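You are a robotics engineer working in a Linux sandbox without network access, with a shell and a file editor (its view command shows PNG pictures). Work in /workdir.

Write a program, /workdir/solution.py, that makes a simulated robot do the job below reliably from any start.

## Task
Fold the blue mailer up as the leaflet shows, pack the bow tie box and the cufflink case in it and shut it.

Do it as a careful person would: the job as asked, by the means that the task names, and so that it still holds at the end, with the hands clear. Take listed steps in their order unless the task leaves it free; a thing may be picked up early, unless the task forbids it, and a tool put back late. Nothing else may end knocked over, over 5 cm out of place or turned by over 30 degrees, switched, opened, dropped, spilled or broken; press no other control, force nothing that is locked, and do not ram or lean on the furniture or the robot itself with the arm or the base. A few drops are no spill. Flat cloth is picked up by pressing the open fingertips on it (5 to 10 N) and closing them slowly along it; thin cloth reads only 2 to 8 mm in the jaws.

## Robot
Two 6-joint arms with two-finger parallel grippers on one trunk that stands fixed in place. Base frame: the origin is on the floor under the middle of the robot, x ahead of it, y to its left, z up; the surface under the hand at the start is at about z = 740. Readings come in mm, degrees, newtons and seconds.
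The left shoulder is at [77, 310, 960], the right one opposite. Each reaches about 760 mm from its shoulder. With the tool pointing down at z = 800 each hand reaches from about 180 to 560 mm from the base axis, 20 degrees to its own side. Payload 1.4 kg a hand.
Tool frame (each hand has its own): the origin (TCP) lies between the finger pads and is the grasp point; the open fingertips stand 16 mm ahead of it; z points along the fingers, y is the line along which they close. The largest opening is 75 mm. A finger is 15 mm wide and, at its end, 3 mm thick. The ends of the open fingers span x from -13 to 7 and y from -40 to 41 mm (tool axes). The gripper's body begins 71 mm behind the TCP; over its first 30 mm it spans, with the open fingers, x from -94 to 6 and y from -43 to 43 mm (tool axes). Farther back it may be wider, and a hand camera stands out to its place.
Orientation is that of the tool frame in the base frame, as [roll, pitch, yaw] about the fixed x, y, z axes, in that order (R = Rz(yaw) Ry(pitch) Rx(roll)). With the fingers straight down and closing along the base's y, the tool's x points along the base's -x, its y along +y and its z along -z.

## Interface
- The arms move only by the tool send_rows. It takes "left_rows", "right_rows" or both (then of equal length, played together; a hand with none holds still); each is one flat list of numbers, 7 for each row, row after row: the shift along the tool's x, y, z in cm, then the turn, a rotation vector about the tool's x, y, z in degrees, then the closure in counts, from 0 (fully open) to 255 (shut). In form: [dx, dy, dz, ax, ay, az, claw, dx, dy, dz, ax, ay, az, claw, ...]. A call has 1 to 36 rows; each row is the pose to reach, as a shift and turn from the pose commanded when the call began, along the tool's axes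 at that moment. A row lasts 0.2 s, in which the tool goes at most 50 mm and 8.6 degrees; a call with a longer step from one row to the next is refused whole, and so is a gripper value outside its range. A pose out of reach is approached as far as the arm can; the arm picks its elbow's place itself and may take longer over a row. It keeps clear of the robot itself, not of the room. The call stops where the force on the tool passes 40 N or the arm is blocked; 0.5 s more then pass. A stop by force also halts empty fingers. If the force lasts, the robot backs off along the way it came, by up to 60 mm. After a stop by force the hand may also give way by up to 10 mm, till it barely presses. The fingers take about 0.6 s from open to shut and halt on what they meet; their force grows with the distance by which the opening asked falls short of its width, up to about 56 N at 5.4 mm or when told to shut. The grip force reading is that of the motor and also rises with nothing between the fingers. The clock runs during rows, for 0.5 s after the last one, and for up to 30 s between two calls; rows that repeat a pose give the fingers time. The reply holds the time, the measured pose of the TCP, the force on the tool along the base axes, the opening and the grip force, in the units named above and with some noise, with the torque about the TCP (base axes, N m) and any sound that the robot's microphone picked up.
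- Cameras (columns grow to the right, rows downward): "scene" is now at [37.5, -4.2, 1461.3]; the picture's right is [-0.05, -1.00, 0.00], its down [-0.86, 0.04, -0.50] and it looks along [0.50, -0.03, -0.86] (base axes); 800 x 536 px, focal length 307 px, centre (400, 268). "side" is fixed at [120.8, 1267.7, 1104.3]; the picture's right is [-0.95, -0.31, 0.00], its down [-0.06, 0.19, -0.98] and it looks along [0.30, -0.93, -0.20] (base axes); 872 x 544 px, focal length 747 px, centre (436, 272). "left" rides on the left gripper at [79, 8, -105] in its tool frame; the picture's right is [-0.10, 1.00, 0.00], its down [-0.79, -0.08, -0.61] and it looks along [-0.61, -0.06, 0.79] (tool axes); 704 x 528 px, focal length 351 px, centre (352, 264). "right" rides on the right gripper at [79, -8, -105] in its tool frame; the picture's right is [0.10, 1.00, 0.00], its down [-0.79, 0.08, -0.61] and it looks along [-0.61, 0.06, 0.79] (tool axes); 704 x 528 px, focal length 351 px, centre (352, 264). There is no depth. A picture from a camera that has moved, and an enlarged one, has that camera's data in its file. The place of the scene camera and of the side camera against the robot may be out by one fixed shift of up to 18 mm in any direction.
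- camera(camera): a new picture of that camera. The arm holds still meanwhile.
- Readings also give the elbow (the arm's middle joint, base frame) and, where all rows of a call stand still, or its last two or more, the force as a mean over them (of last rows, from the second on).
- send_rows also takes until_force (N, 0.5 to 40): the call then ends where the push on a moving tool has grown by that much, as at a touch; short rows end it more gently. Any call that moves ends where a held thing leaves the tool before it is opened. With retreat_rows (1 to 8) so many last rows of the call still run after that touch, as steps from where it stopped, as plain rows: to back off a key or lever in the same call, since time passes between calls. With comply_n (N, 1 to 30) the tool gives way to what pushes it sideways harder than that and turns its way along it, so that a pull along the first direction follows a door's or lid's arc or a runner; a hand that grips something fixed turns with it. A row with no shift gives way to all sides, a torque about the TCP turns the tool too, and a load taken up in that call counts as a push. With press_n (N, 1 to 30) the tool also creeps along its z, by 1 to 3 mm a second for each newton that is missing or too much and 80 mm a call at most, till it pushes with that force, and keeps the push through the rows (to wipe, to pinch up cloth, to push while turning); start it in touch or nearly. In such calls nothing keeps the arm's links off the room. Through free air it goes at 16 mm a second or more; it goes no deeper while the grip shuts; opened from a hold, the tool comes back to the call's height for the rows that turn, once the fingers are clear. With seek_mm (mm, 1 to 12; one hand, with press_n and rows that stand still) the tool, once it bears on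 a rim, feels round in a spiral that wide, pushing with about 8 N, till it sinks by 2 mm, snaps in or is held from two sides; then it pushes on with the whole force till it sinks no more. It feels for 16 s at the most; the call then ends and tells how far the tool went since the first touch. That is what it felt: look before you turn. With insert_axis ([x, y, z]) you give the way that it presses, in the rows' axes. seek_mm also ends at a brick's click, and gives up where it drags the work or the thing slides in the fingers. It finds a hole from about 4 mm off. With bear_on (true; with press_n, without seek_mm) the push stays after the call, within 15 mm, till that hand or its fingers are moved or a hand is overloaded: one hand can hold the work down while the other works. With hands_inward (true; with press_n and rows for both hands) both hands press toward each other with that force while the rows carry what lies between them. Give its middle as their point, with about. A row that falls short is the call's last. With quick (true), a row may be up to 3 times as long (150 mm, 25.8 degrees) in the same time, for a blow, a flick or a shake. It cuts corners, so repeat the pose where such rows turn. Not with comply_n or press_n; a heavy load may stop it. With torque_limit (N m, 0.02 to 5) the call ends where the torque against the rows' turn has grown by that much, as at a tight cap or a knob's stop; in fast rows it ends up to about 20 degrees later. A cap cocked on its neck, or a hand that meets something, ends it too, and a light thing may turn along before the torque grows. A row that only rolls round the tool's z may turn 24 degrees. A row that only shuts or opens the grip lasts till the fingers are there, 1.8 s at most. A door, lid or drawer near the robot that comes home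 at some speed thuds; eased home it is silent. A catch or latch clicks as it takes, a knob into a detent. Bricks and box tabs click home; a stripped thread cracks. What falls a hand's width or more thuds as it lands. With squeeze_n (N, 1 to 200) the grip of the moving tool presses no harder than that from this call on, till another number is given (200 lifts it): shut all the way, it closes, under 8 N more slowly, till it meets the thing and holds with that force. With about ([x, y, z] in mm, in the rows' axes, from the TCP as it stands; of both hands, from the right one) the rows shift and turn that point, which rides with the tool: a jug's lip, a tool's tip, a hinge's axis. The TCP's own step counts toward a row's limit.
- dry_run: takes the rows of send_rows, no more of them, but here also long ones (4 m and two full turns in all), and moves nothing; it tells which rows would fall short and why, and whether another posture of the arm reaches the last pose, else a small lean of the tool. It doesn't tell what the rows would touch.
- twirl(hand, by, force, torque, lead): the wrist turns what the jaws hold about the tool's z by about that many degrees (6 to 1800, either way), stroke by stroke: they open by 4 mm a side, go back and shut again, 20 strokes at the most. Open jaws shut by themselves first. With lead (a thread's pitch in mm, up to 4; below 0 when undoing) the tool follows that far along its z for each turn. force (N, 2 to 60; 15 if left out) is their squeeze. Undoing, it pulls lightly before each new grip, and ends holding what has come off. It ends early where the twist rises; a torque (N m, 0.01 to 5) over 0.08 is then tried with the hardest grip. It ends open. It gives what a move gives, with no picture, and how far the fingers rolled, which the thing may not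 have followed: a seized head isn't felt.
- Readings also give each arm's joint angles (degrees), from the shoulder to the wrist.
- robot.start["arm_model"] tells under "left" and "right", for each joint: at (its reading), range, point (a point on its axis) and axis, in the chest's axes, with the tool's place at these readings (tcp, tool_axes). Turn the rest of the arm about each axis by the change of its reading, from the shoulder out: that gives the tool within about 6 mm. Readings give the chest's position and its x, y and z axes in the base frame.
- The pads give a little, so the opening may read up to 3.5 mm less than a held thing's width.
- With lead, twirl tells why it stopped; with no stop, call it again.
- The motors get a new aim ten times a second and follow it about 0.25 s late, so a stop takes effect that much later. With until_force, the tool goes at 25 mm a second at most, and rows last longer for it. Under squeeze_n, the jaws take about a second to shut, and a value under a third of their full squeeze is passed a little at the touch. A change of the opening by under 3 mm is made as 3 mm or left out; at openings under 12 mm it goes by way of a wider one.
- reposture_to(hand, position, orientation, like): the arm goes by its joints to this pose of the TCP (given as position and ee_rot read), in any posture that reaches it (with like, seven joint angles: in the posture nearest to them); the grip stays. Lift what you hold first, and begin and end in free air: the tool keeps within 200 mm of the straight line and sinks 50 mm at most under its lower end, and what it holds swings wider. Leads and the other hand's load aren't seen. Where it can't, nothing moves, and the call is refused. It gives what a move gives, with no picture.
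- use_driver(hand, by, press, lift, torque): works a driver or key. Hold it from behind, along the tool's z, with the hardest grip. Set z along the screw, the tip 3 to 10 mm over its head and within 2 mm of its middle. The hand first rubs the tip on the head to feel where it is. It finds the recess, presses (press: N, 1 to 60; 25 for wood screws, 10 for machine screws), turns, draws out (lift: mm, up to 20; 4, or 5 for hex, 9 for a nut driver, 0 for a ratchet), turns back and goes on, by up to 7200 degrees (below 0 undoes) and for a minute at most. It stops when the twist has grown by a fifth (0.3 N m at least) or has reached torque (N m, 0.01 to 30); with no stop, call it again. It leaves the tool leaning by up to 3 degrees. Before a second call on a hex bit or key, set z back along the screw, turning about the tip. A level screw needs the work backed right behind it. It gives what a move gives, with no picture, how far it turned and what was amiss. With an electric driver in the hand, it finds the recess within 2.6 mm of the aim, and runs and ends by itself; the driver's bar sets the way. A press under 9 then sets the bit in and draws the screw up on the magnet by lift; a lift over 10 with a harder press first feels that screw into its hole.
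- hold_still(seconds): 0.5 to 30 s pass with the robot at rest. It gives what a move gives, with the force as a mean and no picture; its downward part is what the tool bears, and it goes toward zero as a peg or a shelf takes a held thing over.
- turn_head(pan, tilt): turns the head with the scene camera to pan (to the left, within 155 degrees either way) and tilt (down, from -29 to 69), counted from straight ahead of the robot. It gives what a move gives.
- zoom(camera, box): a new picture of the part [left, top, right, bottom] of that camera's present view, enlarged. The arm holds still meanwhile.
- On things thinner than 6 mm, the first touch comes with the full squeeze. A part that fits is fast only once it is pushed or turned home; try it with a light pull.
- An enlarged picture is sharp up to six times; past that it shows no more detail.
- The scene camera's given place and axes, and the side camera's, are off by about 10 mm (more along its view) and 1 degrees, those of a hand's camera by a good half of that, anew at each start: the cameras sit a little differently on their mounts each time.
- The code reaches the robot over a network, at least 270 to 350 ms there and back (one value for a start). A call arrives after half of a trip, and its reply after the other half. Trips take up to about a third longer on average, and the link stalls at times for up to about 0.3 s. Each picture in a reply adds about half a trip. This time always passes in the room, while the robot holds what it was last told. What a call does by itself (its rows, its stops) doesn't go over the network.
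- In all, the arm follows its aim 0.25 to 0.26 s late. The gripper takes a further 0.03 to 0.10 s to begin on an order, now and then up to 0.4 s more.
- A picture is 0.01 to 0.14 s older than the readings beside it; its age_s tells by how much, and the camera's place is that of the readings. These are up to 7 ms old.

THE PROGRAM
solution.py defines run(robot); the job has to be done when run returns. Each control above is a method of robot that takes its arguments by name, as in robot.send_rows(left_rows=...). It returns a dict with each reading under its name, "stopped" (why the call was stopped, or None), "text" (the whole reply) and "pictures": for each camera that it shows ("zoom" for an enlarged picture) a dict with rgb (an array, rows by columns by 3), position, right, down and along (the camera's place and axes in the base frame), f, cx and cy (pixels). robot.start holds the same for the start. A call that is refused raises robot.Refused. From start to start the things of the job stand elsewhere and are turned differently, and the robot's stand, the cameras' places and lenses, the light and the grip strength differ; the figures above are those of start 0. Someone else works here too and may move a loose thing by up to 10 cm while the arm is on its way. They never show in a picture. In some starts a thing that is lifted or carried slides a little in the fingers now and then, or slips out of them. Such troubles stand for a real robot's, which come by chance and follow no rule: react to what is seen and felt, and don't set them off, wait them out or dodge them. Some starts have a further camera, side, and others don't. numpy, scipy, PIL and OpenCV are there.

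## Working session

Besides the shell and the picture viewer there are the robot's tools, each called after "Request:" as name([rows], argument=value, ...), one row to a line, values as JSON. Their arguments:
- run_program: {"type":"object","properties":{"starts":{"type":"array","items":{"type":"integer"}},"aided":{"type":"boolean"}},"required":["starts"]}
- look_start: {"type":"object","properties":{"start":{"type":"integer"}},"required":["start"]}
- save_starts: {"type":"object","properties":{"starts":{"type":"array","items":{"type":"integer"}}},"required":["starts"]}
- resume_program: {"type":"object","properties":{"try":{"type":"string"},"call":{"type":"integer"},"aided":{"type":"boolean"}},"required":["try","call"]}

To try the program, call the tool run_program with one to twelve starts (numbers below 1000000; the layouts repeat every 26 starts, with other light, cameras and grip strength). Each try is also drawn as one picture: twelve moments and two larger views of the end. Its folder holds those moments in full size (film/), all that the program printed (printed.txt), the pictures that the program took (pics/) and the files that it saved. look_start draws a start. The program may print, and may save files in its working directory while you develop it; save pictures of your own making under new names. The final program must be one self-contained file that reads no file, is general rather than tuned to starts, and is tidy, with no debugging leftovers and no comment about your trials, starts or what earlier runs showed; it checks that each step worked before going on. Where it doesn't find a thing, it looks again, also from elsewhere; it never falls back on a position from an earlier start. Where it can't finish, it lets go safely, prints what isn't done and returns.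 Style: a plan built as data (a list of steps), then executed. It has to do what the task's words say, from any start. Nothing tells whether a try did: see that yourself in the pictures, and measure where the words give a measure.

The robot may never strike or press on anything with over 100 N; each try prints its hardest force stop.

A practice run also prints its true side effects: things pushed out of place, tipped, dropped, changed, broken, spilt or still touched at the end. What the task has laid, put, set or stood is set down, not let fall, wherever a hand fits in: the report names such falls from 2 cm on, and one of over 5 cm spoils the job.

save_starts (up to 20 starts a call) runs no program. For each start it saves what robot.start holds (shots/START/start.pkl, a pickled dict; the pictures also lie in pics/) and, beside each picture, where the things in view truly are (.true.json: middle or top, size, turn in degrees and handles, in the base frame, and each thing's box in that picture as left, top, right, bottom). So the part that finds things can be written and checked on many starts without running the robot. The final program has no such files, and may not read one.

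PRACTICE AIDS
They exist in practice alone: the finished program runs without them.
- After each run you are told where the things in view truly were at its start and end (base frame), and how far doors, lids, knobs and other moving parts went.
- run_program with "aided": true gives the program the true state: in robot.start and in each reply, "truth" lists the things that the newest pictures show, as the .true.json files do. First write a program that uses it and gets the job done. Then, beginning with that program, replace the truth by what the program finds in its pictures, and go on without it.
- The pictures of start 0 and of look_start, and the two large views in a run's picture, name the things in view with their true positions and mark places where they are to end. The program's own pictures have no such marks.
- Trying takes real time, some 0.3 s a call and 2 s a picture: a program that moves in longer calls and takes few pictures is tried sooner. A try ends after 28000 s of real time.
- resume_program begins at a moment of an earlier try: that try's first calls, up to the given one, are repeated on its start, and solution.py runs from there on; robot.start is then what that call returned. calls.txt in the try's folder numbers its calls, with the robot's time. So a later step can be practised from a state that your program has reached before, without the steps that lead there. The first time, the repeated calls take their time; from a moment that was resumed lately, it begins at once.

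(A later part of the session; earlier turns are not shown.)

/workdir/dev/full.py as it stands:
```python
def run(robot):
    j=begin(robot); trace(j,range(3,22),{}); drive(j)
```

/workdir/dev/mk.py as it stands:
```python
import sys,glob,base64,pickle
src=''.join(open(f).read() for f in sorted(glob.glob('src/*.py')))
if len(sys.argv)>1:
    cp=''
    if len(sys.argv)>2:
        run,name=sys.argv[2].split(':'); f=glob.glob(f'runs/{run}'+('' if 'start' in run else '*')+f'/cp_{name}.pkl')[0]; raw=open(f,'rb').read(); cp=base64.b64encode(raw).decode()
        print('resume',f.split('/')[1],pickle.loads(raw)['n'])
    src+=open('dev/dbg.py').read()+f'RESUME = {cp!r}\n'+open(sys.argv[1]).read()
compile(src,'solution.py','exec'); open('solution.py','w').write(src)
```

```bash
cd /workdir && cat src/4_moves.py
```

```text
# ---------------------------------------------------------------- manoeuvres

UPRIGHT = tool_axes(-Z, -X)
CREEP = 12  # seconds for which a crease is held so that it keeps about 0.6 of its fold
ITEM_SQUEEZE = 12
PINCHES = (9.4, 9.0, 9.8, 8.6)  # openings that bring a rolled side wall's tabs over their slots
Hold = namedtuple('Hold', 'lengthwise leans offset')
Grasp = namedtuple('Grasp', 'goal lookout lean height')
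HUB = vec(0, 50, 0)
DRAG_SPOTS = [vec(0, -95, CARD), vec(0, 270, CARD)] + [
    vec(side * u, v, CARD) for side in SIDES
    for u, v in ((120, -90), (135, 0), (205, 0), (120, 90), (112, 190))]


def outward(side):
    """The base direction toward an arm's own side."""
    return -side * Y


def leaning(side, sideways, ahead=0.0, camera=-X):
    """Tool axes pointing down, the hand leaning to its own side and back toward the robot."""
    return tool_axes(-Z - outward(side) * np.tan(np.radians(sideways))
                     + X * np.tan(np.radians(ahead)), camera)


def slanted(out, tilt, camera, lean=0.0):
    """Tool axes pointing down, the hand tilted toward `out` and leaning toward its camera."""
    return tool_axes((-out * sin(tilt) - Z * cos(tilt)) * cos(lean) - camera * sin(lean), camera)


class Workbench:
    """What the robot knows of the table, and the manoeuvres, each built as a list of moves."""

    def __init__(self, robot):
        self.rig = Rig(robot)
        self.arms = self.rig.arms
        self.mailer, self.edge = None, None

    def at(self, point, hand, finger=None, **how):
        """A goal given in the mailer's frame, for the fingertip on the side `finger` if named."""
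        axes = self.mailer.axes
        if finger is not None:
            how['lever'] = hand[:, 1] * np.sign(hand[:, 1] @ finger) * how['opening'] / 2
            point = point - how['lever']
        for key in ('force', 'lever'):
            how[key] = axes @ how.get(key, np.zeros(3))
        return goal(self.mailer.world(point), axes @ hand, **how)

    def on(self, panel, angles, point, hand, **how):
        """A goal given on the flat blank, carried along by a panel at these angles."""
        axes, origin = self.mailer.but(angles).frames()[panel]
        return goal(origin + axes @ point, axes @ hand, **how)

    def spot(self, panel, radius, angles, shift=0.0):
        """A point `radius` from a panel's crease, were the creases at these angles, and the way
        in which folding moves it. Both are in the mailer's frame."""
        axes, origin = self.mailer.but(angles).frames()[panel]
        point = origin + axes @ (PANELS[panel].hinge + radius * PANELS[panel].outward + shift)
        return self.mailer.local(point), axes[:, 2] @ self.mailer.axes

    def push(self, panel, radius, angles, hand, force=0.0, shift=0.0, step=15, **how):
        """The goal at which a fingertip holds a panel, from its outer face, at these angles."""
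        point, way = self.spot(panel, radius, angles, shift)
        return self.at(point - CARD * way, hand, force=force * way, step=step, **how)

    def aside(self, side, **how):
        """Where a hand waits, out of the scene camera's view of the work."""
        how.setdefault('opening', self.arms[side].opening)
        return goal(vec(260, 0, TABLE + 180) + 480 * outward(side), UPRIGHT, step=45, swing=True,
                    **how)

    def drag_path(self, side, tips):
        """The goals of a fingertip that presses on the blank along a track, if the arm can."""
        if min(tip[0] for tip in tips) < max(self.edge + 20, 240):
            return None
        for sideways, ahead, camera in ((22, 15, -X), (15, 32, -X), (22, 5, outward(side) - X / 2),
                                        (35, 0, outward(side))):
            hand = leaning(side, sideways, ahead, camera)
            path = [goal(b, hand, force=4 * unit(b - a) - 8 * Z, step=15)
                    for a, b in zip(tips[:1] + tips, tips)]
            if self.arms[side].reaches(*path, path[0].but(50 * Z), path[-1].but(50 * Z)):
                return path

    def drag_strokes(self, poses):
        """The ways of sliding the blank through these poses under two fingertips, best first."""
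        def each(goals, kind=move, **options):
            return kind({side: goals(path) for side, path in zip(SIDES, pair)}, **options)

        def idle(at, height, step):
            return at.but(height * Z, force=np.zeros(3), step=step)

        def width(paths):
            left, right = (np.array([g.tip for g in path]) for path in paths)
            apart = np.min(left[:, 1] - right[:, 1])
            return min(apart, 250) + np.linalg.norm(left[0] - right[0]) if apart > 150 else 0

        paths = [filter(None, [self.drag_path(side, [pose.world(spot) for pose in poses])
                               for spot in DRAG_SPOTS]) for side in SIDES]
        for pair in sorted(filter(width, itertools.product(*paths)), key=width, reverse=True):
            yield [each(lambda p: [idle(p[0], 50, 45).but(swing=True), idle(p[0], 10, 30)], hover),
                   each(lambda p: [idle(p[0], 0, 8), *p], firm=True),
                   each(lambda p: p[-1:], firm=True, rest=1),
                   each(lambda p: [idle(p[-1], 0, 8), idle(p[-1], 5, 8), idle(p[-1], 50, 30)])]

    def peel(self, side, panel, length, camera, shift, lean, span=OPEN, squeeze=14, top=44):
        """Bends up a flap that lies flat.

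        One fingertip pins the card behind the crease, the other one bears on the flap's edge,
        and the hand rolls over the first.
        """
        hinge, out = PANELS[panel].hinge + shift + 5 * sin(lean) * Z, PANELS[panel].outward
        pin = hinge + (length - span) * out + CARD / 2 * Z

        def fingers(angle=0.0, gap=0.0, lift=0.0, bearing=1.0, opening=span, step=8, **how):
            edge = hinge + out * (length * cos(angle) + CARD / 2 * sin(angle)) \
                + Z * (length * sin(angle) - CARD / 2 * cos(angle))
            line = edge - pin - lift * Z
            along = unit(out * line[2] - Z * (line @ out)) * cos(lean) - camera * sin(lean)
            return self.at(edge - line / 2 + gap * out, tool_axes(along, camera),
                           opening=opening, lever=line / 2 * bearing, step=step, **how)

        beside, load = fingers(gap=8, lift=6), -27 * Z - squeeze / 2.5 * out
        rolled = [fingers(angle, bearing=-1.1, opening=0, force=load, step=12)
                  for angle in np.linspace(5, top, 8)]
        let_go = rolled[-1].but(opening=OPEN)
        clear = fingers(top / 2, step=30).but(45 * Z)
        return [
            hover({side: [beside.but(70 * Z, step=45, swing=True), beside.but(12 * Z, step=30)]}),
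            move({side: [beside, beside.but(force=-3 * Z),
                         fingers(gap=-1, lift=6, force=-3 * Z - 1.5 * out, step=5),
                         fingers(bearing=-0.5, force=-27 * Z)]}),
            move({side: [fingers(bearing=-0.7, opening=0, force=load)] * 4 + rolled},
                 squeeze_n=squeeze),
            move({side: [let_go, let_go, let_go.but(force=np.zeros(3)), clear]}, squeeze_n=200)]

    def raise_back_wall(self, side, near, lean):
        """Lifts the lid by its tuck flap, then presses the back wall far over and waits."""
        hand = slanted(Y, 50, near, lean)
        holder = self.at(vec(0, -24, CARD), slanted(-Y, 55, near, 7), step=8)

        def wall(radius, angle, force=0.0, step=15):
            return self.push('back', radius, {'back': angle}, hand, force, step=step)

        under = self.at(vec(0, 289, 4), hand, step=10)
        outside = self.at(vec(0, 321, 6), hand, step=20)
        return [
            hover({-side: [holder.but(90 * Z, step=45, swing=True), holder.but(12 * Z, step=30)],
                   side: [outside.but(55 * Z, step=45, swing=True), outside]}),
            move({-side: [holder, holder.but(force=-22 * Z)]}),
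            move({side: [under] + [wall(np.interp(angle, (0, 30), (228, 215)), angle, 1.2, 25)
                                   for angle in range(5, 106, 10)]
                  + [wall(170, 92, 1.5, 20), wall(52, 87, 4, 20)]}),
            move({side: [wall(52, angle, 6 + (angle - 95) / 10, 12)
                         for angle in (95, 110, 125, 135, 145, 155)] + [wall(52, 157, 16, 12)]},
                 wait=1.5 * CREEP),
            move({side: [wall(52, angle) for angle in (140, 120, 100, 70)] + [wall(130, 50, step=30)]}),
            move({-side: [holder, holder.but(20 * Z), holder.back(70, step=30).but(40 * Z)]})]

    def raise_front_wall(self, side, near, lean):
        """Swings the front wall up by its faces, then presses it far over and waits.

        The other hand stands behind the back wall, so that the mailer cannot slide off.
        """
        def held(angle, tilt, radius=42, step=12, **how):
            point, _ = self.spot('front', radius, {'front': angle})
            return self.at(point, slanted(-Y, tilt, near, lean), step=step, **how)

        def pressed(angle, force):
            return self.push('front', 50, {'front': angle}, slanted(-Y, -12, near, lean), force,
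                             opening=22, finger=-Y, step=12)

        stop = self.at(vec(0, 65, 13), slanted(Y, 54, near, lean), step=10)
        back = self.mailer.axes @ Y
        under, taken = held(24, 50, 45, opening=36, step=8), held(38, 50, force=-3 * Z, step=8)
        free = held(85, 5, 50, opening=36)
        return [
            hover({side: [under.but(-35 * back + 50 * Z, step=45, swing=True),
                          under.but(-35 * back + 3 * Z, step=30)],
                   -side: [stop.but(70 * back + 50 * Z, step=45, swing=True),
                           stop.but(20 * back, step=30)]}),
            move({-side: [stop]}),
            move({side: [under, held(30, 50, opening=20, step=8), taken, taken, taken]}),
            move({side: [held(angle, 90 - angle, force=-8 * Z) for angle in range(45, 106, 10)]}),
            move({side: [pressed(105, 4), pressed(105, 5)]
                  + [pressed(angle, 6 + (angle - 95) / 10) for angle in (115, 125, 135, 145, 152)]},
                 wait=CREEP),
            move({side: [pressed(125, 2), pressed(100, 0), free, free.back(60, step=30)],
                  -side: [stop, stop, stop, stop.but(50 * back + 50 * Z, step=30)]})]

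    def wall_grip(self, camera, shift, lean):
        """The goal at which a hand has the upright front wall between its shut fingers."""
        point, _ = self.spot('front', 34, {'front': 87}, shift)
        return self.at(point, slanted(-Y, 3, camera, lean), step=12)

    def take_wall(self, side, grip, press):
        around = grip.but(opening=40)
        return [hover({side: [around.back(40, step=45, swing=True).but(45 * Z),
                              around.back(15, step=30).but(30 * Z)]}),
                move({side: [around, grip.but(opening=14), grip, grip, grip.but(force=-press * Z)]})]

    def leave_wall(self, side, grip):
        around = grip.but(opening=40)
        return [move({side: [grip, around, around, around.back(40, step=30).but(45 * Z)]})]

    def carry_box(self, side, camera, end):
        """Slides the mailer toward a place by its front wall, as far as one grip allows."""
        grip = self.wall_grip(camera, 0 * X, 12)
        point, hand = self.mailer.local(grip.tip), self.mailer.axes.T @ grip.axes
        change = vec(end['x'] - self.mailer['x'], end['y'] - self.mailer['y'],
                     wrap(end['yaw'] - self.mailer['yaw']))
        path, reached = [], self.mailer
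        for share in np.linspace(0, 1, 13):
            body = self.mailer.but({key: self.mailer[key] + share * step
                                    for key, step in zip(PLACE, change)})
            on = goal(body.world(point), body.axes @ hand, force=-2 * Z, step=20)
            if not self.arms[side].reaches(on, on.back(40).but(45 * Z)):
                break
            path, reached = path + [on], body
        if not path:
            return 0, [], reached
        return (len(path), self.take_wall(side, grip, 2) + [move({side: path})]
                + self.leave_wall(side, path[-1].but(force=np.zeros(3))), reached)

    def fold_ear(self, side, wall, lean, top=144):
        """Pushes an ear round into the box with a fingertip, low down, and waits."""
        panel, out = (wall + ' ear', side), PANELS[wall].outward
        hand = turn(-20 * side * Z) @ slanted(side * X, 57, -Y, lean)
        upright = 86 if wall == 'front' else self.mailer[wall]

        def pressed(angle, force=0.0, radius=42):
            return self.push(panel, radius, {panel: angle, wall: upright}, hand, force, 78 * out)

        start, away = pressed(self.mailer[panel] - 25, radius=45), self.mailer.axes @ (side * X)
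        return [
            hover({side: [start.but(70 * away + 70 * Z, step=45, swing=True),
                          start.but(40 * away + 5 * Z, step=30)]}),
            move({side: [start] + [pressed(angle, 1 + angle / 90)
                                   for angle in np.linspace(self.mailer[panel], top, 10)]}, wait=CREEP),
            move({side: [pressed(100), pressed(70), pressed(60, radius=75).but(30 * away + 50 * Z)]})]

    def right_back_wall(self, side, lean):
        """Pushes the back wall, which sinks when jolted, upright by its corner."""
        hand = turn(-12 * side * Z) @ slanted(side * X, 65, -Y, lean)

        def pressed(angle, force=0.0):
            return self.push('back', 46, {'back': angle}, hand, force, 88 * side * X, step=8)

        start, away = pressed(self.mailer['back'] - 15), self.mailer.axes @ (side * X)
        return [hover({side: [start.but(90 * away + 40 * Z, step=45, swing=True),
                              start.but(35 * away, step=30)]}),
                move({side: [start.but(step=15), pressed(80, 1), pressed(90, 3)]}, rest=3),
                move({side: [pressed(85), pressed(75), pressed(72).but(90 * away + 20 * Z, step=30)]})]

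    def roll_side(self, side, grip, lean):
        """Rolls a side wall up over the ears, pinches it and presses its tabs home.

        If it lies flat, the other hand, which holds the front wall, tips the box for a finger to
        get under. If it stands in an arch, the open fingers gather it up.
        """
        out, inner, away = side * X, ('inner', side), self.mailer.axes @ (side * X)
        tipped = grip.turned(self.mailer.world(-98 * out), self.mailer.axes @ (-5 * side * Y), step=8)

        def hand(tilt):
            return slanted(out, tilt, -Y, lean)

        def pressed(outer, top, fold, radius, tilt, opening, force):
            angles = {('outer', side): outer, ('top', side): top, inner: fold}
            return self.push(inner, radius, angles, hand(tilt), force, -12 * Y, opening=opening,
                             finger=-out)

        def sweep(*stages):
            stages = np.array(stages, float)
            shares = np.arange(1, 3 * len(stages) - 2) / 3
            return [pressed(*(np.interp(share, range(len(stages)), column) for column in stages.T))
                    for share in shares]

        def gathered(distance, tilt, opening):
            return self.at(vec(distance * side, -12, 45), hand(tilt), opening=opening, finger=out,
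                           step=15)

        if self.mailer[inner] > 30:
            start = gathered(190, 45, OPEN)
            rolling = [
                hover({side: [start.but(70 * Z, step=45, swing=True), start]}),
                move({side: [gathered(102, 45, OPEN), gathered(101, 30, 66), gathered(101, 15, 58),
                             gathered(102, 0, 50), pressed(90, 88, 68, 58, 0, 44, 3)]}, rest=2)]
        else:
            under = self.at(vec(214 * side, -12, 8.5), hand(50), step=8)
            rolling = [
                hover({side: [under.but(45 * away + 60 * Z, step=45, swing=True),
                              under.but(45 * away + 2 * Z, step=30)]}),
                move({-side: [grip, tipped]}),
                move({side: [under]}),
                move({-side: [grip, grip.but(force=-15 * Z)]}),
                move({side: sweep((6, 0, 2, 40, 50, 0, 0), (22, 6, 8, 40, 50, 0, 1),
                                  (45, 15, 16, 40, 42, 24, 1.2), (70, 25, 26, 41, 30, 48, 1.5),
                                  (88, 35, 36, 44, 15, 68, 2), (90, 45, 46, 46, 3, 72, 2.5))}),
                move({side: sweep((90, 45, 46, 46, 3, 72, 2.5), (90, 58, 55, 48, 0, 68, 3),
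                                  (90, 75, 62, 54, 0, 56, 3), (90, 88, 68, 58, 0, 44, 3))},
                     wait=CREEP / 2)]
        return rolling + self.stroke_side(side, lean, PINCHES[0])[1:]

    def stroke_side(self, side, lean, opening):
        """Closes the fingers lightly on a rolled side wall and strokes its tabs down into the slots."""
        away = self.mailer.axes @ (side * X)
        pinch = self.at(vec(95 * side, -12, 23), slanted(side * X, 0, -Y, lean), opening=opening, step=10)
        loose, low = pinch.but(-9 * away, opening=30), pinch.but(-12 * Z, force=-13 * Z, step=3)
        return [hover({side: [loose.but(130 * Z, step=45, swing=True), loose.but(65 * Z, step=30)]}),
                move({side: [loose, pinch.but(-5 * away, opening=20), pinch.but(opening=15)]}, rest=1),
                move({side: [pinch]}, rest=5),
                move({side: [low]}, rest=4),
                move({side: [low.but(opening=30, force=np.zeros(3))] * 3
                      + [pinch.but(62 * Z, opening=30, step=30), pinch.but(90 * Z + 40 * away, opening=30, step=30)]})]

    def seat_tabs(self, side, lean):
        """Presses on a rolled side wall from above, over each of its tabs."""
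        tops = [self.at(vec(side * 92, v, 71), slanted(-Y, 8, side * X, lean), step=8)
                for v in (-30, 18)]
        return [hover({side: [tops[0].but(70 * Z, step=45, swing=True), tops[0].but(12 * Z, step=30)]}),
                *(move({side: [top.but(12 * Z), top, *[top.but(force=-22 * Z)] * 5, top, top.but(12 * Z)]})
                  for top in tops),
                move({side: [tops[0].but(60 * Z, step=30)]})]

    def wing_grip(self, side, wing, lid, lean=37, **how):
        hand = tool_axes(-Y * cos(lean) - side * X * sin(lean), side * X)
        return self.on(('wing', side), {('wing', side): wing, 'lid': lid},
                       vec(side * 131, 200, CARD / 2), hand, **{'step': 14, **how})

    def fold_wings(self, end):
        """Twists both wings forward at once and draws the lid down by them, into the box."""
        def both(path, kind=move):
            return kind({side: path(side) for side in SIDES})

        def taken(side):
            return self.wing_grip(side, max(self.mailer['wing', side], 20), lid)

        def around(side):
            lying = self.wing_grip(side, self.mailer['wing', side], self.mailer['lid'])
            return taken(side).but(tip=lying.tip, opening=50)

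        def closing(side):
            return taken(side).but(0.6 * (around(side).tip - taken(side).tip), opening=25)

        lid = max(self.mailer['lid'], 6)
        return [
            both(lambda s: [around(s).back(65, step=45, swing=True), around(s).back(35, step=30)], hover),
            both(lambda s: [around(s), closing(s)] + [taken(s)] * 3),
            both(lambda s: [self.wing_grip(s, wing, lid) for wing in
                            np.linspace(max(self.mailer['wing', s], 20), 93, 9)[1:]]),
            both(lambda s: [self.wing_grip(s, 93, angle) for angle in np.linspace(lid, end, 6)]
                 + [self.wing_grip(s, 89, end)])]

    def lower_lid(self, side, lean, lid, end):
        """One hand leaves its wing and presses the lid further down by the tuck flap."""
        def pressed(angle, bend=6, force=0.0):
            return self.push('tuck', 22, {'lid': angle, 'tuck': self.mailer['tuck'] + bend},
                             slanted(-Y, 0, side * X, lean), force, step=12)

        land, away = pressed(lid - 2, 0), self.mailer.axes @ (side * X)
        return [move({side: self.leave_wing(side, lid)}),
                hover({side: [land.but(150 * away + 50 * Z, step=45, swing=True),
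                              land.but(35 * Z, step=30), land.but(15 * Z, step=30)]}),
                move({side: [land]}),
                move({-side: self.leave_wing(-side, lid)}),
                move({side: [pressed(angle, force=angle / 45) for angle in np.linspace(lid, end, 6)]},
                     wait=CREEP),
                move({side: [pressed(angle, 0) for angle in np.linspace(end - 8, 28, 5)]
                      + [pressed(28, 0).but(40 * Z, step=30)]})]

    def leave_wing(self, side, lid):
        around = self.wing_grip(side, 89, lid, opening=18)
        return [around, around, around.back(30),
                around.back(30, step=30).but(self.mailer.axes @ (90 * side * X) + 25 * Z)]

    def corner(self, side, lean, lid, tuck, radius, tilt, force, roof=0.0):
        """The goal at which the nearer fingertip holds the tuck flap at these angles, while
        the other finger lies `roof` above the lid."""
        opening = min((radius * sin(tuck) + 2 + roof) / cos(lid - tilt), OPEN)
        point, _ = self.spot('tuck', radius, {'lid': lid, 'tuck': tuck})
        hinge, _ = self.spot('lid', 0, {})
        at = self.push('tuck', radius, {'lid': lid, 'tuck': tuck}, slanted(-Y, tilt, side * X, lean),
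                       step=12, opening=opening, finger=-Y)
        return at.but(force=self.mailer.axes @ unit(hinge - point) * force)

    def backstop(self, side, tilt):
        """The goal at which a fingertip stands behind the back wall, and the ways there and away."""
        back, away = self.mailer.axes @ Y, self.mailer.axes @ (side * X)
        stop = self.at(vec(0, 66 + 14 * sin(tilt), 56), slanted(-Y, tilt, side * X, 40), step=10)
        way = [stop.but(190 * away - 10 * back + 60 * Z, step=45, swing=True),
               stop.but(130 * away + 18 * back + 30 * Z, step=30), stop.but(18 * back, step=30)]
        return stop, way, way[:0:-1]

    def fold_tuck(self, side, lean, stop_tilt):
        """Folds the tuck flap by pushing its free edge toward the lid's hinge."""
        def edge(lid, tuck, tilt, force, gap=0.0):
            point, _ = self.spot('tuck', 61, {'lid': lid, 'tuck': tuck})
            hinge, _ = self.spot('lid', 0, {})
            return self.at(point - vec(0, 5 + gap, 17), slanted(-Y, tilt, side * X, lean),
                           force=force * unit(hinge - point), step=10)

        def sweep(start, end):
            stages = np.linspace(start, end, 4)[1:]
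            return move({side: [edge(*stage) for stage in stages],
                         -side: [stop.but(force=-0.9 * stage[3] * back) for stage in stages]},
                        firm=True)

        back, away = self.mailer.axes @ Y, self.mailer.axes @ (side * X)
        stop, come, leave = self.backstop(-side, stop_tilt)
        lid, tuck = self.mailer['lid'], self.mailer['tuck']
        stages = [(lid, tuck, -12, 0), (lid, tuck + 8, -12, 6), (lid - 1, 45, -10, 5.5),
                  (50, 70, -5, 4.5), (48, 95, 0, 4), (46, 115, 8, 4)]
        before = edge(*stages[0], gap=18)
        return [hover({side: [before.but(150 * away + 50 * Z, step=45, swing=True),
                              before.but(40 * Z, step=30), before], -side: come}),
                move({side: [edge(*stages[0], gap=1)], -side: [stop]}, firm=True),
                *(sweep(a, b) for a, b in zip(stages, stages[1:])),
                move({side: [edge(*stages[-1])], -side: [stop.but(force=-3.6 * back)]}, firm=True,
                     wait=CREEP / 2),
                move({side: [edge(48, 95, 0, 2), edge(48, 70, -5, 0), edge(48, 55, -5, 0, 12),
                             edge(48, 55, -5, 0, 12).but(70 * Z + 60 * away, step=30)],
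                      -side: [stop.but(force=-2 * back), stop] + leave})]

    def shut_lid(self, side, lean, stop_tilt):
        def corner(*stage):
            return self.corner(side, lean, *stage)

        def sweep(start, end):
            stages = np.linspace(start, end, 4)[1:]
            return move({side: [corner(*stage) for stage in stages],
                         -side: [stop.but(force=-0.75 * stage[4] * back) for stage in stages]}, firm=True)

        def roof(angle, force):
            return self.push('lid', 98, {'lid': angle}, slanted(-Y, 30, side * X, lean), force,
                             step=10, opening=55, finger=Y)

        back, away = self.mailer.axes @ Y, self.mailer.axes @ (side * X)
        stop, come, leave = self.backstop(-side, stop_tilt)
        lid, tuck = self.mailer['lid'], self.mailer['tuck']
        stages = [(lid, tuck - 3, 48, 36, 0, 15), (lid, 85, 48, 40, 2.5, 10),
                  (lid, 100, 46, 43, 4, 6), (52, 110, 45, 45, 5, 0), (60, 109, 38, 47, 6, 0),
                  (67, 105, 31, 48, 6, 0), (72, 100, 25, 48, 4, 0)]
        land = corner(*stages[0])
        return [
            hover({side: [land.but(150 * away + 60 * Z - 15 * back, step=45, swing=True), land.but(40 * Z - 15 * back, step=30),
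                          land.but(8 * Z - 12 * back, step=30)],
                   -side: come}),
            move({side: [land], -side: [stop]}, firm=True),
            *(sweep(a, b) for a, b in zip(stages, stages[1:])),
            move({side: [roof(72, 3), roof(80, 4), roof(91, 5), roof(91, 8)], -side: [stop]}, wait=CREEP),
            move({side: [roof(90, 0), roof(80, 0), roof(60, 0)]}),
            move({side: [roof(60, 0).but(60 * Z, step=30)], -side: leave})]

    def press_lid(self, side, lean):
        """Presses the lid home near its front edge."""
        def pressed(angle, force=0.0):
            return self.push('lid', 100, {'lid': angle}, slanted(-Y, 0, side * X, lean), force, step=10)

        above = pressed(self.mailer['lid'] - 6)
        return [hover({side: [above.but(70 * Z, step=45, swing=True), above.but(10 * Z, step=30)]}),
                move({side: [above, pressed(85, 3), pressed(89, 5)]}, wait=CREEP),
                move({side: [pressed(85), pressed(70).but(50 * Z, step=30)]})]

    def grasps(self, body, side, hold):
        """The ways of taking an item."""
        to_arm = (shoulder(side) - body.origin) @ body.axes
        for tilt, lean, sign in itertools.product((0, 6, 11), hold.leans, SIDES):
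            camera, across = (sign * Y, X) if hold.lengthwise else (sign * X, Y)
            across, height = across * np.sign(across @ to_arm), 4.5 + 25 * sin(tilt)
            tip = (height + self.mailer.floor_under(body.origin)) * Z - hold.offset * camera
            hand, steep = (body.axes @ slanted(across, tilt, camera, angle)
                           for angle in (lean, 0 if hold.lengthwise else lean))
            yield Grasp(goal(body.world(tip), hand, step=10),
                        goal(body.world(78 * Z), steep, OPEN, step=45), lean, height)

    def shoves(self, body, side, item):
        """The ways of pushing an item some way toward a place where its arm can take it."""
        way = unit(vec(400, 0, TABLE) + 330 * outward(side) - body.origin)
        to_arm = unit((shoulder(side) - body.origin) * vec(1, 1, 0))
        depth = np.max(footprint(item) @ (way @ body.axes)[:2])
        for tilt, camera in itertools.product((15, 30, 45), (to_arm, outward(side))):
            behind = goal(body.origin + 10 * Z - (depth + 15 + tilt / 2) * way,
                          slanted(to_arm, tilt, camera), step=12)
            end = behind.but(85 * way)
            yield [hover({side: [behind.but(70 * Z, step=45, swing=True), behind.but(25 * Z, step=30)]}),
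                   move({side: [behind, end, end.but(-15 * way), end.but(70 * Z - 15 * way, step=30)]})]

    def pick_up(self, side, grasp, width):
        around = grasp.but(opening=min(width + 20, OPEN))
        return [move({side: [around.but(32 * Z, step=25)]}, firm=True, rest=1),
                move({side: [around]}, firm=True, tolerance=9),
                move({side: [grasp]}, firm=True, rest=5, squeeze_n=ITEM_SQUEEZE)]

    def set_down(self, side, route, width):
        """Carries an item along a route, sets it down at the end, lets go and draws back."""
        *way, place = route
        up = unit(way[-1].tip - place.tip)
        around = place.but(opening=min(width + 7, OPEN), step=20)
        return [move({side: way + [place.but(30 * up, step=20)]}, firm=True, rest=1, carrying=True),
                move({side: [place.but(24 * up)]}, firm=True, rest=1, carrying=True),
                move({side: [place.but(6 * up), place.but(force=-2 * Z, step=5)]}, firm=True,
                     carrying=True),
                move({side: [around] * 3}, firm=True, squeeze_n=200),
                move({side: [around.but(20 * up), around.but(85 * up, step=35)]})]
```

```bash
cd /workdir && python3 dev/mk.py dev/full.py && cat dev/sum.py dev/lg.py && cat src/2_vision.py
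```

```text
import sys,glob,re,collections
n=sys.argv[1] if len(sys.argv)>1 else sorted(glob.glob('runs/*'))[-1][5:8]
for d in sorted(glob.glob(f'runs/{n}*'),key=lambda d:int(re.search(r'start(\d+)',d)[1])):
    try: L=open(d+'/log.txt').read().split('\n')[:-1]
    except Exception: print(d,'no log'); continue
    step=-1; sees=collections.Counter(); notes=[]; last=None
    for l in L:
        m=re.search(r's \[(\d+)\]',l)
        if m: step=int(m[1])
        elif '  see' in l and 'side' not in l: sees[step]+=1
        elif ('PRINT' in l or '!!' in l or 'CRASH' in l) and 'click' not in l and 'left the tool' not in l:
            t=re.sub(r'^\S+ +(PRINT [^:]*: |!! )','',l)[:90]
            if (step,t[:30])!=last: notes.append(f'   {l.split("/")[0]} [{step}] {t}')
            last=(step,t[:30])
    print(d[5:],L[-1][:110],'| looks',' '.join(f'{k}:{v}' for k,v in sees.items() if v>(2 if k>18 else 1)))
    print('\n'.join(notes[:7]),end='\n' if notes else '')
"""lg.py RUN START step [step2]: the log of those plan steps"""
import sys,glob,re
d=glob.glob(f'runs/{sys.argv[1]}_start{sys.argv[2]}')[0]; a=int(sys.argv[3]); b=int(sys.argv[4]) if len(sys.argv)>4 else a; step=-1
for l in open(d+'/log.txt'):
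    m=re.search(r's \[(\d+)\]',l)
    if m: step=int(m[1])
    if a<=step<=b: print(re.sub(r' +',' ',re.sub(r'/\d+s','',l.rstrip())).replace('[ ','[').replace(' ]',']').replace('. ',' ').replace('.]',']')[:190])


# ---------------------------------------------------------------- pictures

Camera = namedtuple('Camera', 'place axes')
Edges = namedtuple('Edges', 'points tangents outward')


def camera_of(picture):
    axes = np.column_stack([picture[key] for key in ('right', 'down', 'along')])
    return Camera(np.array(picture['position'], float), Rotation.from_matrix(axes).as_matrix())


def nudged(camera, change, pivot=None):
    """The camera shifted by change[:3] and turned by change[3:] about the pivot."""
    pivot = camera.place if pivot is None else pivot
    spin = turn(change[3:])
    return Camera(pivot + spin @ (camera.place - pivot) + change[:3], spin @ camera.axes)


class View:
    """A picture with the camera that took it, and its colour maps.

    Blue that shows beyond x = `horizon` on the table may be the leaflet's.
    """

    def __init__(self, picture, camera=None, horizon=np.inf):
        self.horizon = horizon
        self.rgb = np.asarray(picture['rgb'])
        self.camera = camera or camera_of(picture)
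        self.focal = picture['f']
        self.centre = vec(picture['cx'], picture['cy']) - 0.5
        self.size = np.array(self.rgb.shape[1::-1])
        red, green, blue = cv2.split(cv2.GaussianBlur(self.rgb.astype(np.float32), (0, 0), 0.8))
        total = red + green + blue + 30
        self.blue, self.red = (blue - red) / total, (red - green) / total
        self.light = np.log(total)

    def card(self):
        """Which of every third pixel show the mailer's blue."""
        rows, columns = np.mgrid[:self.size[1]:3, :self.size[0]:3]
        pixels = (np.stack([columns, rows], -1) - self.centre) / self.focal
        rays = np.pad(pixels, ((0, 0), (0, 0), (0, 1)), constant_values=1) @ self.camera.axes.T
        x, _, z = self.camera.place
        near = rays[..., 0] * (z - TABLE) < (self.horizon - x) * np.maximum(-rays[..., 2], 1e-3)
        return near & (self.blue[::3, ::3] > 0.15)

    def project(self, points, camera=None):
        camera = camera or self.camera
        local = (points - camera.place) @ camera.axes
        return self.centre + self.focal * local[..., :2] / np.maximum(local[..., 2:], 1)

    def scale(self, point):
        """Pixels for each mm at a point."""
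        return self.focal / np.linalg.norm(point - self.camera.place)

    def shows(self, pixels):
        return np.all((pixels > 3) & (pixels < self.size - 4), axis=-1)

    @staticmethod
    def sample(image, pixels, mode='nearest'):
        return map_coordinates(image, [pixels[..., 1], pixels[..., 0]], order=1, mode=mode)

    def from_above(self, image, xs, ys, height):
        """One of the maps, resampled on a level grid: rows along x, columns along y."""
        x, y = np.meshgrid(xs, ys, indexing='ij')
        grid = np.stack([x, y, np.full_like(x, TABLE + height)], -1)
        return self.sample(image, self.project(grid), 'constant').astype(np.float32)

    def normals(self, edges, camera=None):
        """Where edge points fall in the picture, and their outward normals there."""
        pixels = self.project(edges.points, camera)
        tangents = unit(self.project(edges.points + edges.tangents, camera) - pixels)
        normals = tangents[:, ::-1] * vec(1, -1)
        outward = self.project(edges.points + edges.outward, camera) - pixels
        return pixels, normals * np.where(np.sum(normals * outward, 1) < 0, -1, 1)[:, None]

    def match(self, edges, reach, contrast, camera=None):
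        """Searches across each edge point for the picture's edge.

        Returns the pixels found, the normals, and which points have found one.
        """
        pixels, normals = self.normals(edges, camera)
        steps = np.arange(-reach - 1, reach + 1.1, 0.5)
        line = pixels[:, None] + steps[:, None] * normals[:, None]

        def drop(image):
            values = self.sample(image, line)
            return values[:, :-4] - values[:, 4:]

        strength, steps = contrast(self, drop), steps[2:-2]
        best = np.argmax(strength * np.exp(-0.7 * (steps / reach) ** 2), 1)
        best = np.clip(best, 1, len(steps) - 2)
        before, peak, after = (strength[np.arange(len(best)), best + k] for k in (-1, 0, 1))
        fine = 0.25 * (before - after) / np.minimum(before - 2 * peak + after, -1e-6)
        found = pixels + (steps[best] + np.clip(fine, -0.5, 0.5))[:, None] * normals
        return found, normals, (peak > 1) & self.shows(pixels)


def blue_ends(view, drop):
    """Edge contrast (1 is just enough) where blue card gives way to something else."""
    return drop(view.blue) / 0.05


def outline_points(outline, spacing):
    """Points round a counter-clockwise outline, with their tangents and outward normals."""
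    rows = []
    for a, b in zip(outline, np.roll(outline, -1, 0)):
        count, (du, dv) = int(np.linalg.norm(b - a) / spacing), unit(b - a)
        rows += [(*(a + (b - a) * (k + 0.5) / count), 0, du, dv, 0, dv, -du, 0)
                 for k in range(count)]
    return Edges(*np.split(np.array(rows), 3, axis=1))


def within(outline, points, margin=0.0):
    """Which points lie in a convex, counter-clockwise outline."""
    inward = unit(np.roll(outline, -1, 0) - outline)[:, ::-1] * vec(-1, 1)
    return np.all(points[:, :2] @ inward.T - np.sum(outline * inward, 1) > -margin, axis=1)


def blank_outline():
    """The rim of the flat blank's upper face."""
    parts = [outline_points(panel.outline, 4) for panel in PANELS.values()]
    points, tangents, outward = (np.vstack(column) for column in zip(*parts))
    free = np.linalg.norm(points - vec(0, -126, 0), axis=1) > 14
    for panel in PANELS.values():
        free &= ~within(panel.outline, points + 6 * outward, 1)
    return Edges(points[free] + CARD * Z, tangents[free], outward[free])


BLANK = blank_outline()


def placed(edges, body):
    return Edges(body.world(edges.points), edges.tangents @ body.axes.T,
                 edges.outward @ body.axes.T)


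def find_table_edge(view):
    """The x of the table's wooden near edge; a hidden edge lies under the robot."""
    xs, ys = np.arange(190., 400, 2), np.arange(-450., 450, 5)
    wood = (view.from_above(view.blue, xs, ys, 0) < -0.09) & \
           (view.from_above(view.red, xs, ys, 0) > 0.04)
    rows = xs[wood.mean(1) > 0.3]
    return rows.max() if len(rows) else 150.0


def silhouette(view, mailer, cell, half):
    """The patch of table that the mailer hides from a view, on a grid round its origin."""
    shape, eye = np.zeros((2 * half + 1, 2 * half + 1), np.float32), view.camera.place
    for rays in (corners - eye for corners in mailer.corners()):
        ground = eye + rays * (TABLE + CARD - eye[2]) / rays[:, 2:] - mailer.origin
        cv2.fillConvexPoly(shape, np.round(ground[:, 1::-1] / cell + half).astype(np.int32), 1)
    return shape


def search_mailer(view, mailer, spins):
    """The mailer's rough place, by matching its shape all over the table at several turns."""
    cell, half = 4.0, 90
    xs, ys = np.arange(-150, 1150, cell), np.arange(-760, 760, cell)
    blue = (view.from_above(view.blue, xs, ys, CARD) > 0.1).astype(np.float32)
    fits = []
    for spin in spins:
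        turned = mailer.but({'yaw': wrap(mailer['yaw'] + spin)})
        shape = silhouette(view, turned, cell, half)
        rim = cv2.dilate(shape, np.ones((9, 9))) - shape
        score = cv2.matchTemplate(blue, (shape - rim) / shape.sum(), cv2.TM_CCORR)
        _, top, _, (column, row) = cv2.minMaxLoc(score)
        fits.append((top, turned.but({'x': xs[row + half], 'y': ys[column + half]})))
    top, found = max(fits, key=lambda fit: fit[0])
    if top < 0.55:
        raise Setback('the mailer is not in view')
    return found


def fit_rigid(view, body, edges, contrast, reaches):
    """A rigid thing's exact place, and which of its edge points the picture bears out."""
    x = start = vec(*(body[key] for key in PLACE))
    for reach in reaches:
        found, normals, ok = view.match(placed(edges, body), reach, contrast)

        def residuals(values):
            points = body.but(zip(PLACE, values)).world(edges.points[ok])
            return np.sum((view.project(points) - found[ok]) * normals[ok], 1)

        x = solve(residuals, x, start, vec(30, 30, 15), max(reach / 4, 0.8))
        body = body.but(zip(PLACE, x))
    ok[ok] = np.abs(residuals(x)) < reaches[-1] / 2
    return body, ok


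def panel_rims():
    """Each panel's rim in the flat blank, without the thumb notch, and which points are cut."""
    rims = {}
    for name, panel in PANELS.items():
        rim = outline_points(panel.outline, 5)
        kept = np.linalg.norm(rim.points - vec(0, -126, 0), axis=1) > 14
        cut = ~np.any([within(other.outline, rim.points + 0.5 * rim.outward, 0.1)
                       for other in PANELS.values()], 0)
        rims[name] = Edges(*(column[kept] for column in rim)), cut[kept]
    return rims


RIMS = panel_rims()
CUT = np.concatenate([cut for _, cut in RIMS.values()])
OWNER = np.concatenate([np.full(len(cut), k) for k, (_, cut) in enumerate(RIMS.values())])


def mailer_rim(mailer, eye):
    """The rims of those faces of all panels that are turned toward the eye."""
    parts = []
    for name, (axes, origin) in mailer.frames().items():
        points, tangents, outward = RIMS[name][0]
        face = CARD * Z * ((eye - origin) @ axes[:, 2] > CARD / 2)
        parts.append((origin + (points + face) @ axes.T, tangents @ axes.T, outward @ axes.T))
    return Edges(*(np.vstack(column) for column in zip(*parts)))


def card_on_rays(mailer, eye, points, owner=-1):
    """Whether card other than its own lies before each point, and whether any lies behind it."""
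    before, behind = np.zeros((2, len(points)), bool)
    for k, (name, (axes, origin)) in enumerate(mailer.frames().items()):
        start, rays = (eye - origin) @ axes, (points - eye) @ axes
        share = (CARD / 2 - start[2]) / np.where(np.abs(rays[:, 2]) < 1e-6, 1e-6, rays[:, 2])
        hit = within(PANELS[name].outline, start + share[:, None] * rays, 1) & (owner != k)
        before |= hit & (share < 0.997)
        behind |= hit & (share >= 0.997)
    return before, behind


def hangs_on(name, creases):
    return name is not None and (name in creases or hangs_on(PANELS[name].parent, creases))


def match_rim(view, mailer, reach, unsure=()):
    """Which rim points should show in the view, and what `View.match` finds for them.

    Panels that hang on unsure creases are left out, and so are points that fall on each other.
    """
    eye = view.camera.place
    rim = mailer_rim(mailer, eye)
    pixels = view.project(rim.points)
    before, behind = card_on_rays(mailer, eye, rim.points + 3 * rim.outward, OWNER)
    sure = np.array([not hangs_on(name, unsure) for name in PANELS])[OWNER]
    shown = view.shows(pixels) & ~before & (rim.points[:, 0] > STAND)
    used = np.flatnonzero(sure & shown & (CUT | ~behind))
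    cells = np.round(pixels[used] / (6 * view.scale(mailer.origin))) @ vec(1, 1000)
    used = used[np.unique(cells, return_index=True)[1]]
    on_blue = behind & (np.sum(rim.outward * unit(eye - rim.points), 1) < 0.3)

    def contrast(view, drop):
        shading = on_blue[used, None] * np.abs(drop(view.light)) / 0.08
        return np.maximum(blue_ends(view, drop), shading)

    return used, *view.match(Edges(*(column[used] for column in rim)), reach, contrast)


def stray_card(view, shapes, margin):
    """The area of blue, in square mm, that shows outside these mailers' outlines and a margin."""
    covered, scale = np.zeros(view.card.shape, np.uint8), view.scale(shapes[0].origin) / 3
    for corners in itertools.chain(*(mailer.corners() for mailer in shapes)):
        cv2.fillConvexPoly(covered, np.round(view.project(corners) / 3).astype(np.int32), 1)
    covered = cv2.dilate(covered, np.ones((1 + 2 * round(margin * scale),) * 2))
    return np.sum(view.card & (covered == 0)) / scale ** 2


def rim_score(view, mailer, reach):
    """How well the view bears the rim out: a sum to choose by, and a share to judge by."""
    used, found, _, ok = match_rim(view, mailer, reach)
    expected = view.project(mailer_rim(mailer, view.camera.place).points[used])
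    merit = ok * np.exp(-0.5 * np.sum((found - expected) ** 2, 1) / reach ** 2)
    return np.sum(merit - 0.5) - stray_card(view, [mailer], 3) / 60, np.sum(ok) / max(len(ok), 60)


def fit_mailer(view, mailer, keys, reaches, unsure=()):
    """Refines the given parts of the mailer's state."""
    eye = view.camera.place
    x = start = vec(*(mailer[key] for key in keys))
    sigma = vec(*(30 if key in ('x', 'y') else 15 if key == 'yaw' else 1.5 for key in keys))
    for reach in reaches:
        used, found, normals, ok = match_rim(view, mailer, reach, unsure)

        def residuals(values):
            points = mailer_rim(mailer.but(zip(keys, values)), eye).points[used]
            return np.sum((view.project(points) - found) * normals, 1)[ok]

        x = solve(residuals, x, start, sigma, max(reach / 4, 0.8), 2)
        mailer = mailer.but(zip(keys, x))
    return mailer


def scan_creases(view, mailer, group):
    """The best angles for a group of creases: first over their whole swing, then near by."""
    def ranked(seeds, spacing, count, reach):
        tries = []
        for seed in seeds:
            grids = [np.unique(np.clip(seed[key] + spacing * np.arange(-count, count + 1),
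                                       *SWING[key])) for key in group]
            tries += [seed.but(zip(group, angles)) for angles in itertools.product(*grids)]
        return sorted(tries, key=lambda guess: surprise(guess) - rim_score(view, guess, reach)[0])

    def surprise(guess):
        return sum(min(abs(guess[key] - mailer[key]), 20) for key in group) / 6

    step = 1 + 2 * len(group)
    return ranked([mailer] + ranked([mailer], step, 45, 2 + step)[:3], step / 3, 3, 3)[0]


def read_mailer(view, guesses, groups):
    """The mailer's state with some creases read anew, and the share of its rim that shows."""
    creases = sum(groups, ())

    def settle(mailer):
        mailer = fit_mailer(view, mailer, PLACE, (30, 20, 12, 8, 5), creases)
        for group in groups:
            mailer = scan_creases(view, mailer, group)
        mailer = fit_mailer(view, mailer, PLACE + creases, (6, 4, 3))
        return *rim_score(view, mailer, max(2, 2 * view.scale(mailer.origin))), mailer

    fits = [settle(guess) for guess in guesses]
    if max(fits, key=lambda fit: fit[0])[1] < 0.8:
        for guess in guesses:
            with contextlib.suppress(Setback):
                fits.append(settle(search_mailer(view, guess, range(-60, 61, 4))))
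    _, share, mailer = max(fits, key=lambda fit: fit[0])
    return mailer, share


def red_ends(view, drop):
    return drop(view.red) / 0.05


def cream_ends(view, drop):
    return drop(view.light) / 0.08 - drop(view.blue) / 0.04


Item = namedtuple('Item', 'name size foot contrast red_area side')
BOW_TIE = Item('bow tie box', (110, 50, 19), 1, cream_ends, (120, 1500), LEFT)
CUFFLINKS = Item('cufflink case', (65, 44.5, 21.5), 3, red_ends, (1300, 7000), RIGHT)
ITEMS = (BOW_TIE, CUFFLINKS)


def footprint(item):
    return np.array([[1, -1], [1, 1], [-1, 1], [-1, -1]]) * item.size[:2] / 2


def red_patches(view, item, near_edge):
    """The middles of the red patches on the table that could belong to the item."""
    cell = 2.0
    xs, ys = np.arange(near_edge - 10, near_edge + 540, cell), np.arange(-680, 680, cell)
    red, blue = (view.from_above(image, xs, ys, item.size[2]) for image in (view.red, view.blue))
    mask = ((red > 0.09) & (red > -0.65 * blue)).astype(np.uint8)
    mask = cv2.morphologyEx(mask, cv2.MORPH_CLOSE, np.ones((5, 5)))
    _, _, stats, middles = cv2.connectedComponentsWithStats(mask)
    return [vec(xs[0] + cell * row, ys[0] + cell * column, TABLE + item.size[2])
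            for area, (column, row) in zip(stats[1:, cv2.CC_STAT_AREA] * cell ** 2, middles[1:])
            if item.red_area[0] < area < item.red_area[1]]


def fit_item(view, item, near, mailer):
    """The item's place near a point, and how well the picture bears it out.

    A side that faces the camera shows by its upper or its lower edge, as the light falls.
    """
    points, tangents, outward = outline_points(footprint(item), 3)
    straight = np.linalg.norm(points[:, None, :2] - footprint(item), axis=2).min(1) > 6
    eye, twice = view.camera.place, np.tile(np.arange(len(points)), 2)

    def fitted(place, *reaches):
        body = Body(zip(PLACE, place))
        facing = np.sum(outward * (body.local(eye) - points), 1) > 0
        heights = np.where([facing & False, facing], item.foot, item.size[2] - 1).ravel()
        rims = points[twice] + (heights[:, None] + mailer.floor_under(near)) * Z
        hidden, _ = card_on_rays(mailer, eye, body.world(rims + 3 * outward[twice]))
        shown = straight[twice] & ~hidden
        if shown.mean() < 0.3:
            return body, 0
        index = twice[shown]
        body, ok = fit_rigid(view, body, Edges(rims[shown], tangents[index], outward[index]),
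                             item.contrast, view.scale(near) * vec(*reaches))
        return body, len(set(index[ok])) / len(set(index))

    rough = [fitted((*near[:2], yaw), 14, 8, 4, 3) for yaw in range(0, 180, 15)]
    best = vec(*(max(rough, key=lambda fit: fit[1])[0][key] for key in PLACE))
    return max((fitted(best + change, 4, 4, 3, 2.5, 2.5)
                for change in itertools.product((0, -6, 6), repeat=3)), key=lambda fit: fit[1])


Sighting = namedtuple('Sighting', 'view camera points found normals')


def sight_blank(view, mailer, camera, pivot, reaches):
    """Pairs the blank's rim with its pixels in a view whose camera is only roughly known."""
    edges, change = placed(BLANK, mailer), np.zeros(6)
    for reach in reaches:
        found, normals, ok = view.match(edges, reach, blue_ends, nudged(camera, change, pivot))

        def residuals(values):
            pixels = view.project(edges.points, nudged(camera, values, pivot))
            return np.sum((pixels - found) * normals, 1)[ok]

        change = solve(residuals, change, 0, vec(15, 15, 15, 4, 4, 4), max(reach / 4, 0.7), 4)
    ok[ok] = np.abs(residuals(change)) < 1.2
    return Sighting(view, nudged(camera, change, pivot), BLANK.points[ok], found[ok], normals[ok])


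def find_fingertips(views, expected):
    """The pixels of the open fingers' apexes, dark against the brightest background seen."""
    backdrop = np.max([view.rgb[..., 2] for view in views], 0).astype(np.float32)
    backdrop = cv2.GaussianBlur(backdrop, (0, 0), 0.8)
    apexes = []
    for column, row in np.round(expected).astype(int):
        left, top = column - 45, row - 40
        patch = cv2.resize(backdrop[top:top + 90, left:left + 90], None, fx=4, fy=4)
        level = (np.percentile(patch[240:], 10) + np.percentile(patch[:60], 10)) / 2
        _, labels, stats, _ = cv2.connectedComponentsWithStats((patch < level).astype(np.uint8))
        rows, columns = np.nonzero(labels == 1 + np.argmax(stats[1:, cv2.CC_STAT_AREA]))
        apex = vec(columns[rows < rows.min() + 10].mean(), rows.min())
        apexes.append((apex + 0.5) / 4 - 0.5 + (left, top))
    return np.array(apexes)


# ---------------------------------------------------------------- calibration

FINGER_APEXES = np.array([[5, -38.5, 0], [5, 38.5, 0]])


class Kinematics:
    """One arm with its errors: joint zeros, the base's place and the hand camera's mount."""

    SPREAD = vec(1.5, 0.7, 0.7, 3, 2, 4, 15, 15, 4, 0.4, 0.4, 0.4, 6, 5, 6, 0.6, 0.6, 0.6)

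    def __init__(self, side, errors=np.zeros(18)):
        self.side = side
        self.zeros, self.shift, self.tilt = errors[:6], errors[6:9], turn(errors[9:12])
        self.mount_error = errors[12:]

    def pose(self, joints):
        tip, axes, _ = forward(self.side, joints + self.zeros)
        base = shoulder(self.side)
        return base + self.shift + self.tilt @ (tip - base), self.tilt @ axes

    def joints(self, tip, axes):
        base = shoulder(self.side)
        joints = inverse(self.side, base + (tip - base - self.shift) @ self.tilt,
                         self.tilt.T @ axes)
        return None if joints is None else joints - self.zeros

    def camera(self, joints, mount):
        tip, axes = self.pose(joints)
        mount = nudged(mount, self.mount_error)
        return Camera(tip + axes @ mount.place, axes @ mount.axes)


Snapshot = namedtuple('Snapshot', 'view joints mount')


def calibrate_arm(side, snapshots, mailer):
    """An arm's errors from its hand camera's pictures of the flat blank and the open fingers."""
    first = snapshots[0]
    apexes = find_fingertips([shot.view for shot in snapshots],
                             first.view.project(FINGER_APEXES, first.mount))
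    errors = np.zeros(18)
    for reaches in ((40, 30, 20, 14, 8, 5, 4), (30, 15, 8, 4), (8, 4, 3)):
        arm = Kinematics(side, errors)
        sightings = [sight_blank(shot.view, mailer, arm.camera(shot.joints, shot.mount),
                                 arm.pose(shot.joints)[0], reaches) for shot in snapshots]

        def misses(values):
            arm = Kinematics(side, values)
            return [np.sum((seen.view.project(mailer.world(seen.points),
                                              arm.camera(shot.joints, shot.mount))
                            - seen.found) * seen.normals, 1)
                    for shot, seen in zip(snapshots, sightings)]

        def residuals(values):
            fingers = first.view.project(FINGER_APEXES, nudged(first.mount, values[12:])) - apexes
            return np.concatenate(misses(values) + [fingers.ravel()] * 150)

        for scale in (40, 15, 6):
            errors = solve(residuals, errors, 0, Kinematics.SPREAD, scale)
    good = sum(len(miss) > 50 and np.median(np.abs(miss)) < 2.5 for miss in misses(errors))
    if good < 4:
        raise Setback('the hand camera pictures do not agree with each other')
    return Kinematics(side, errors)
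```

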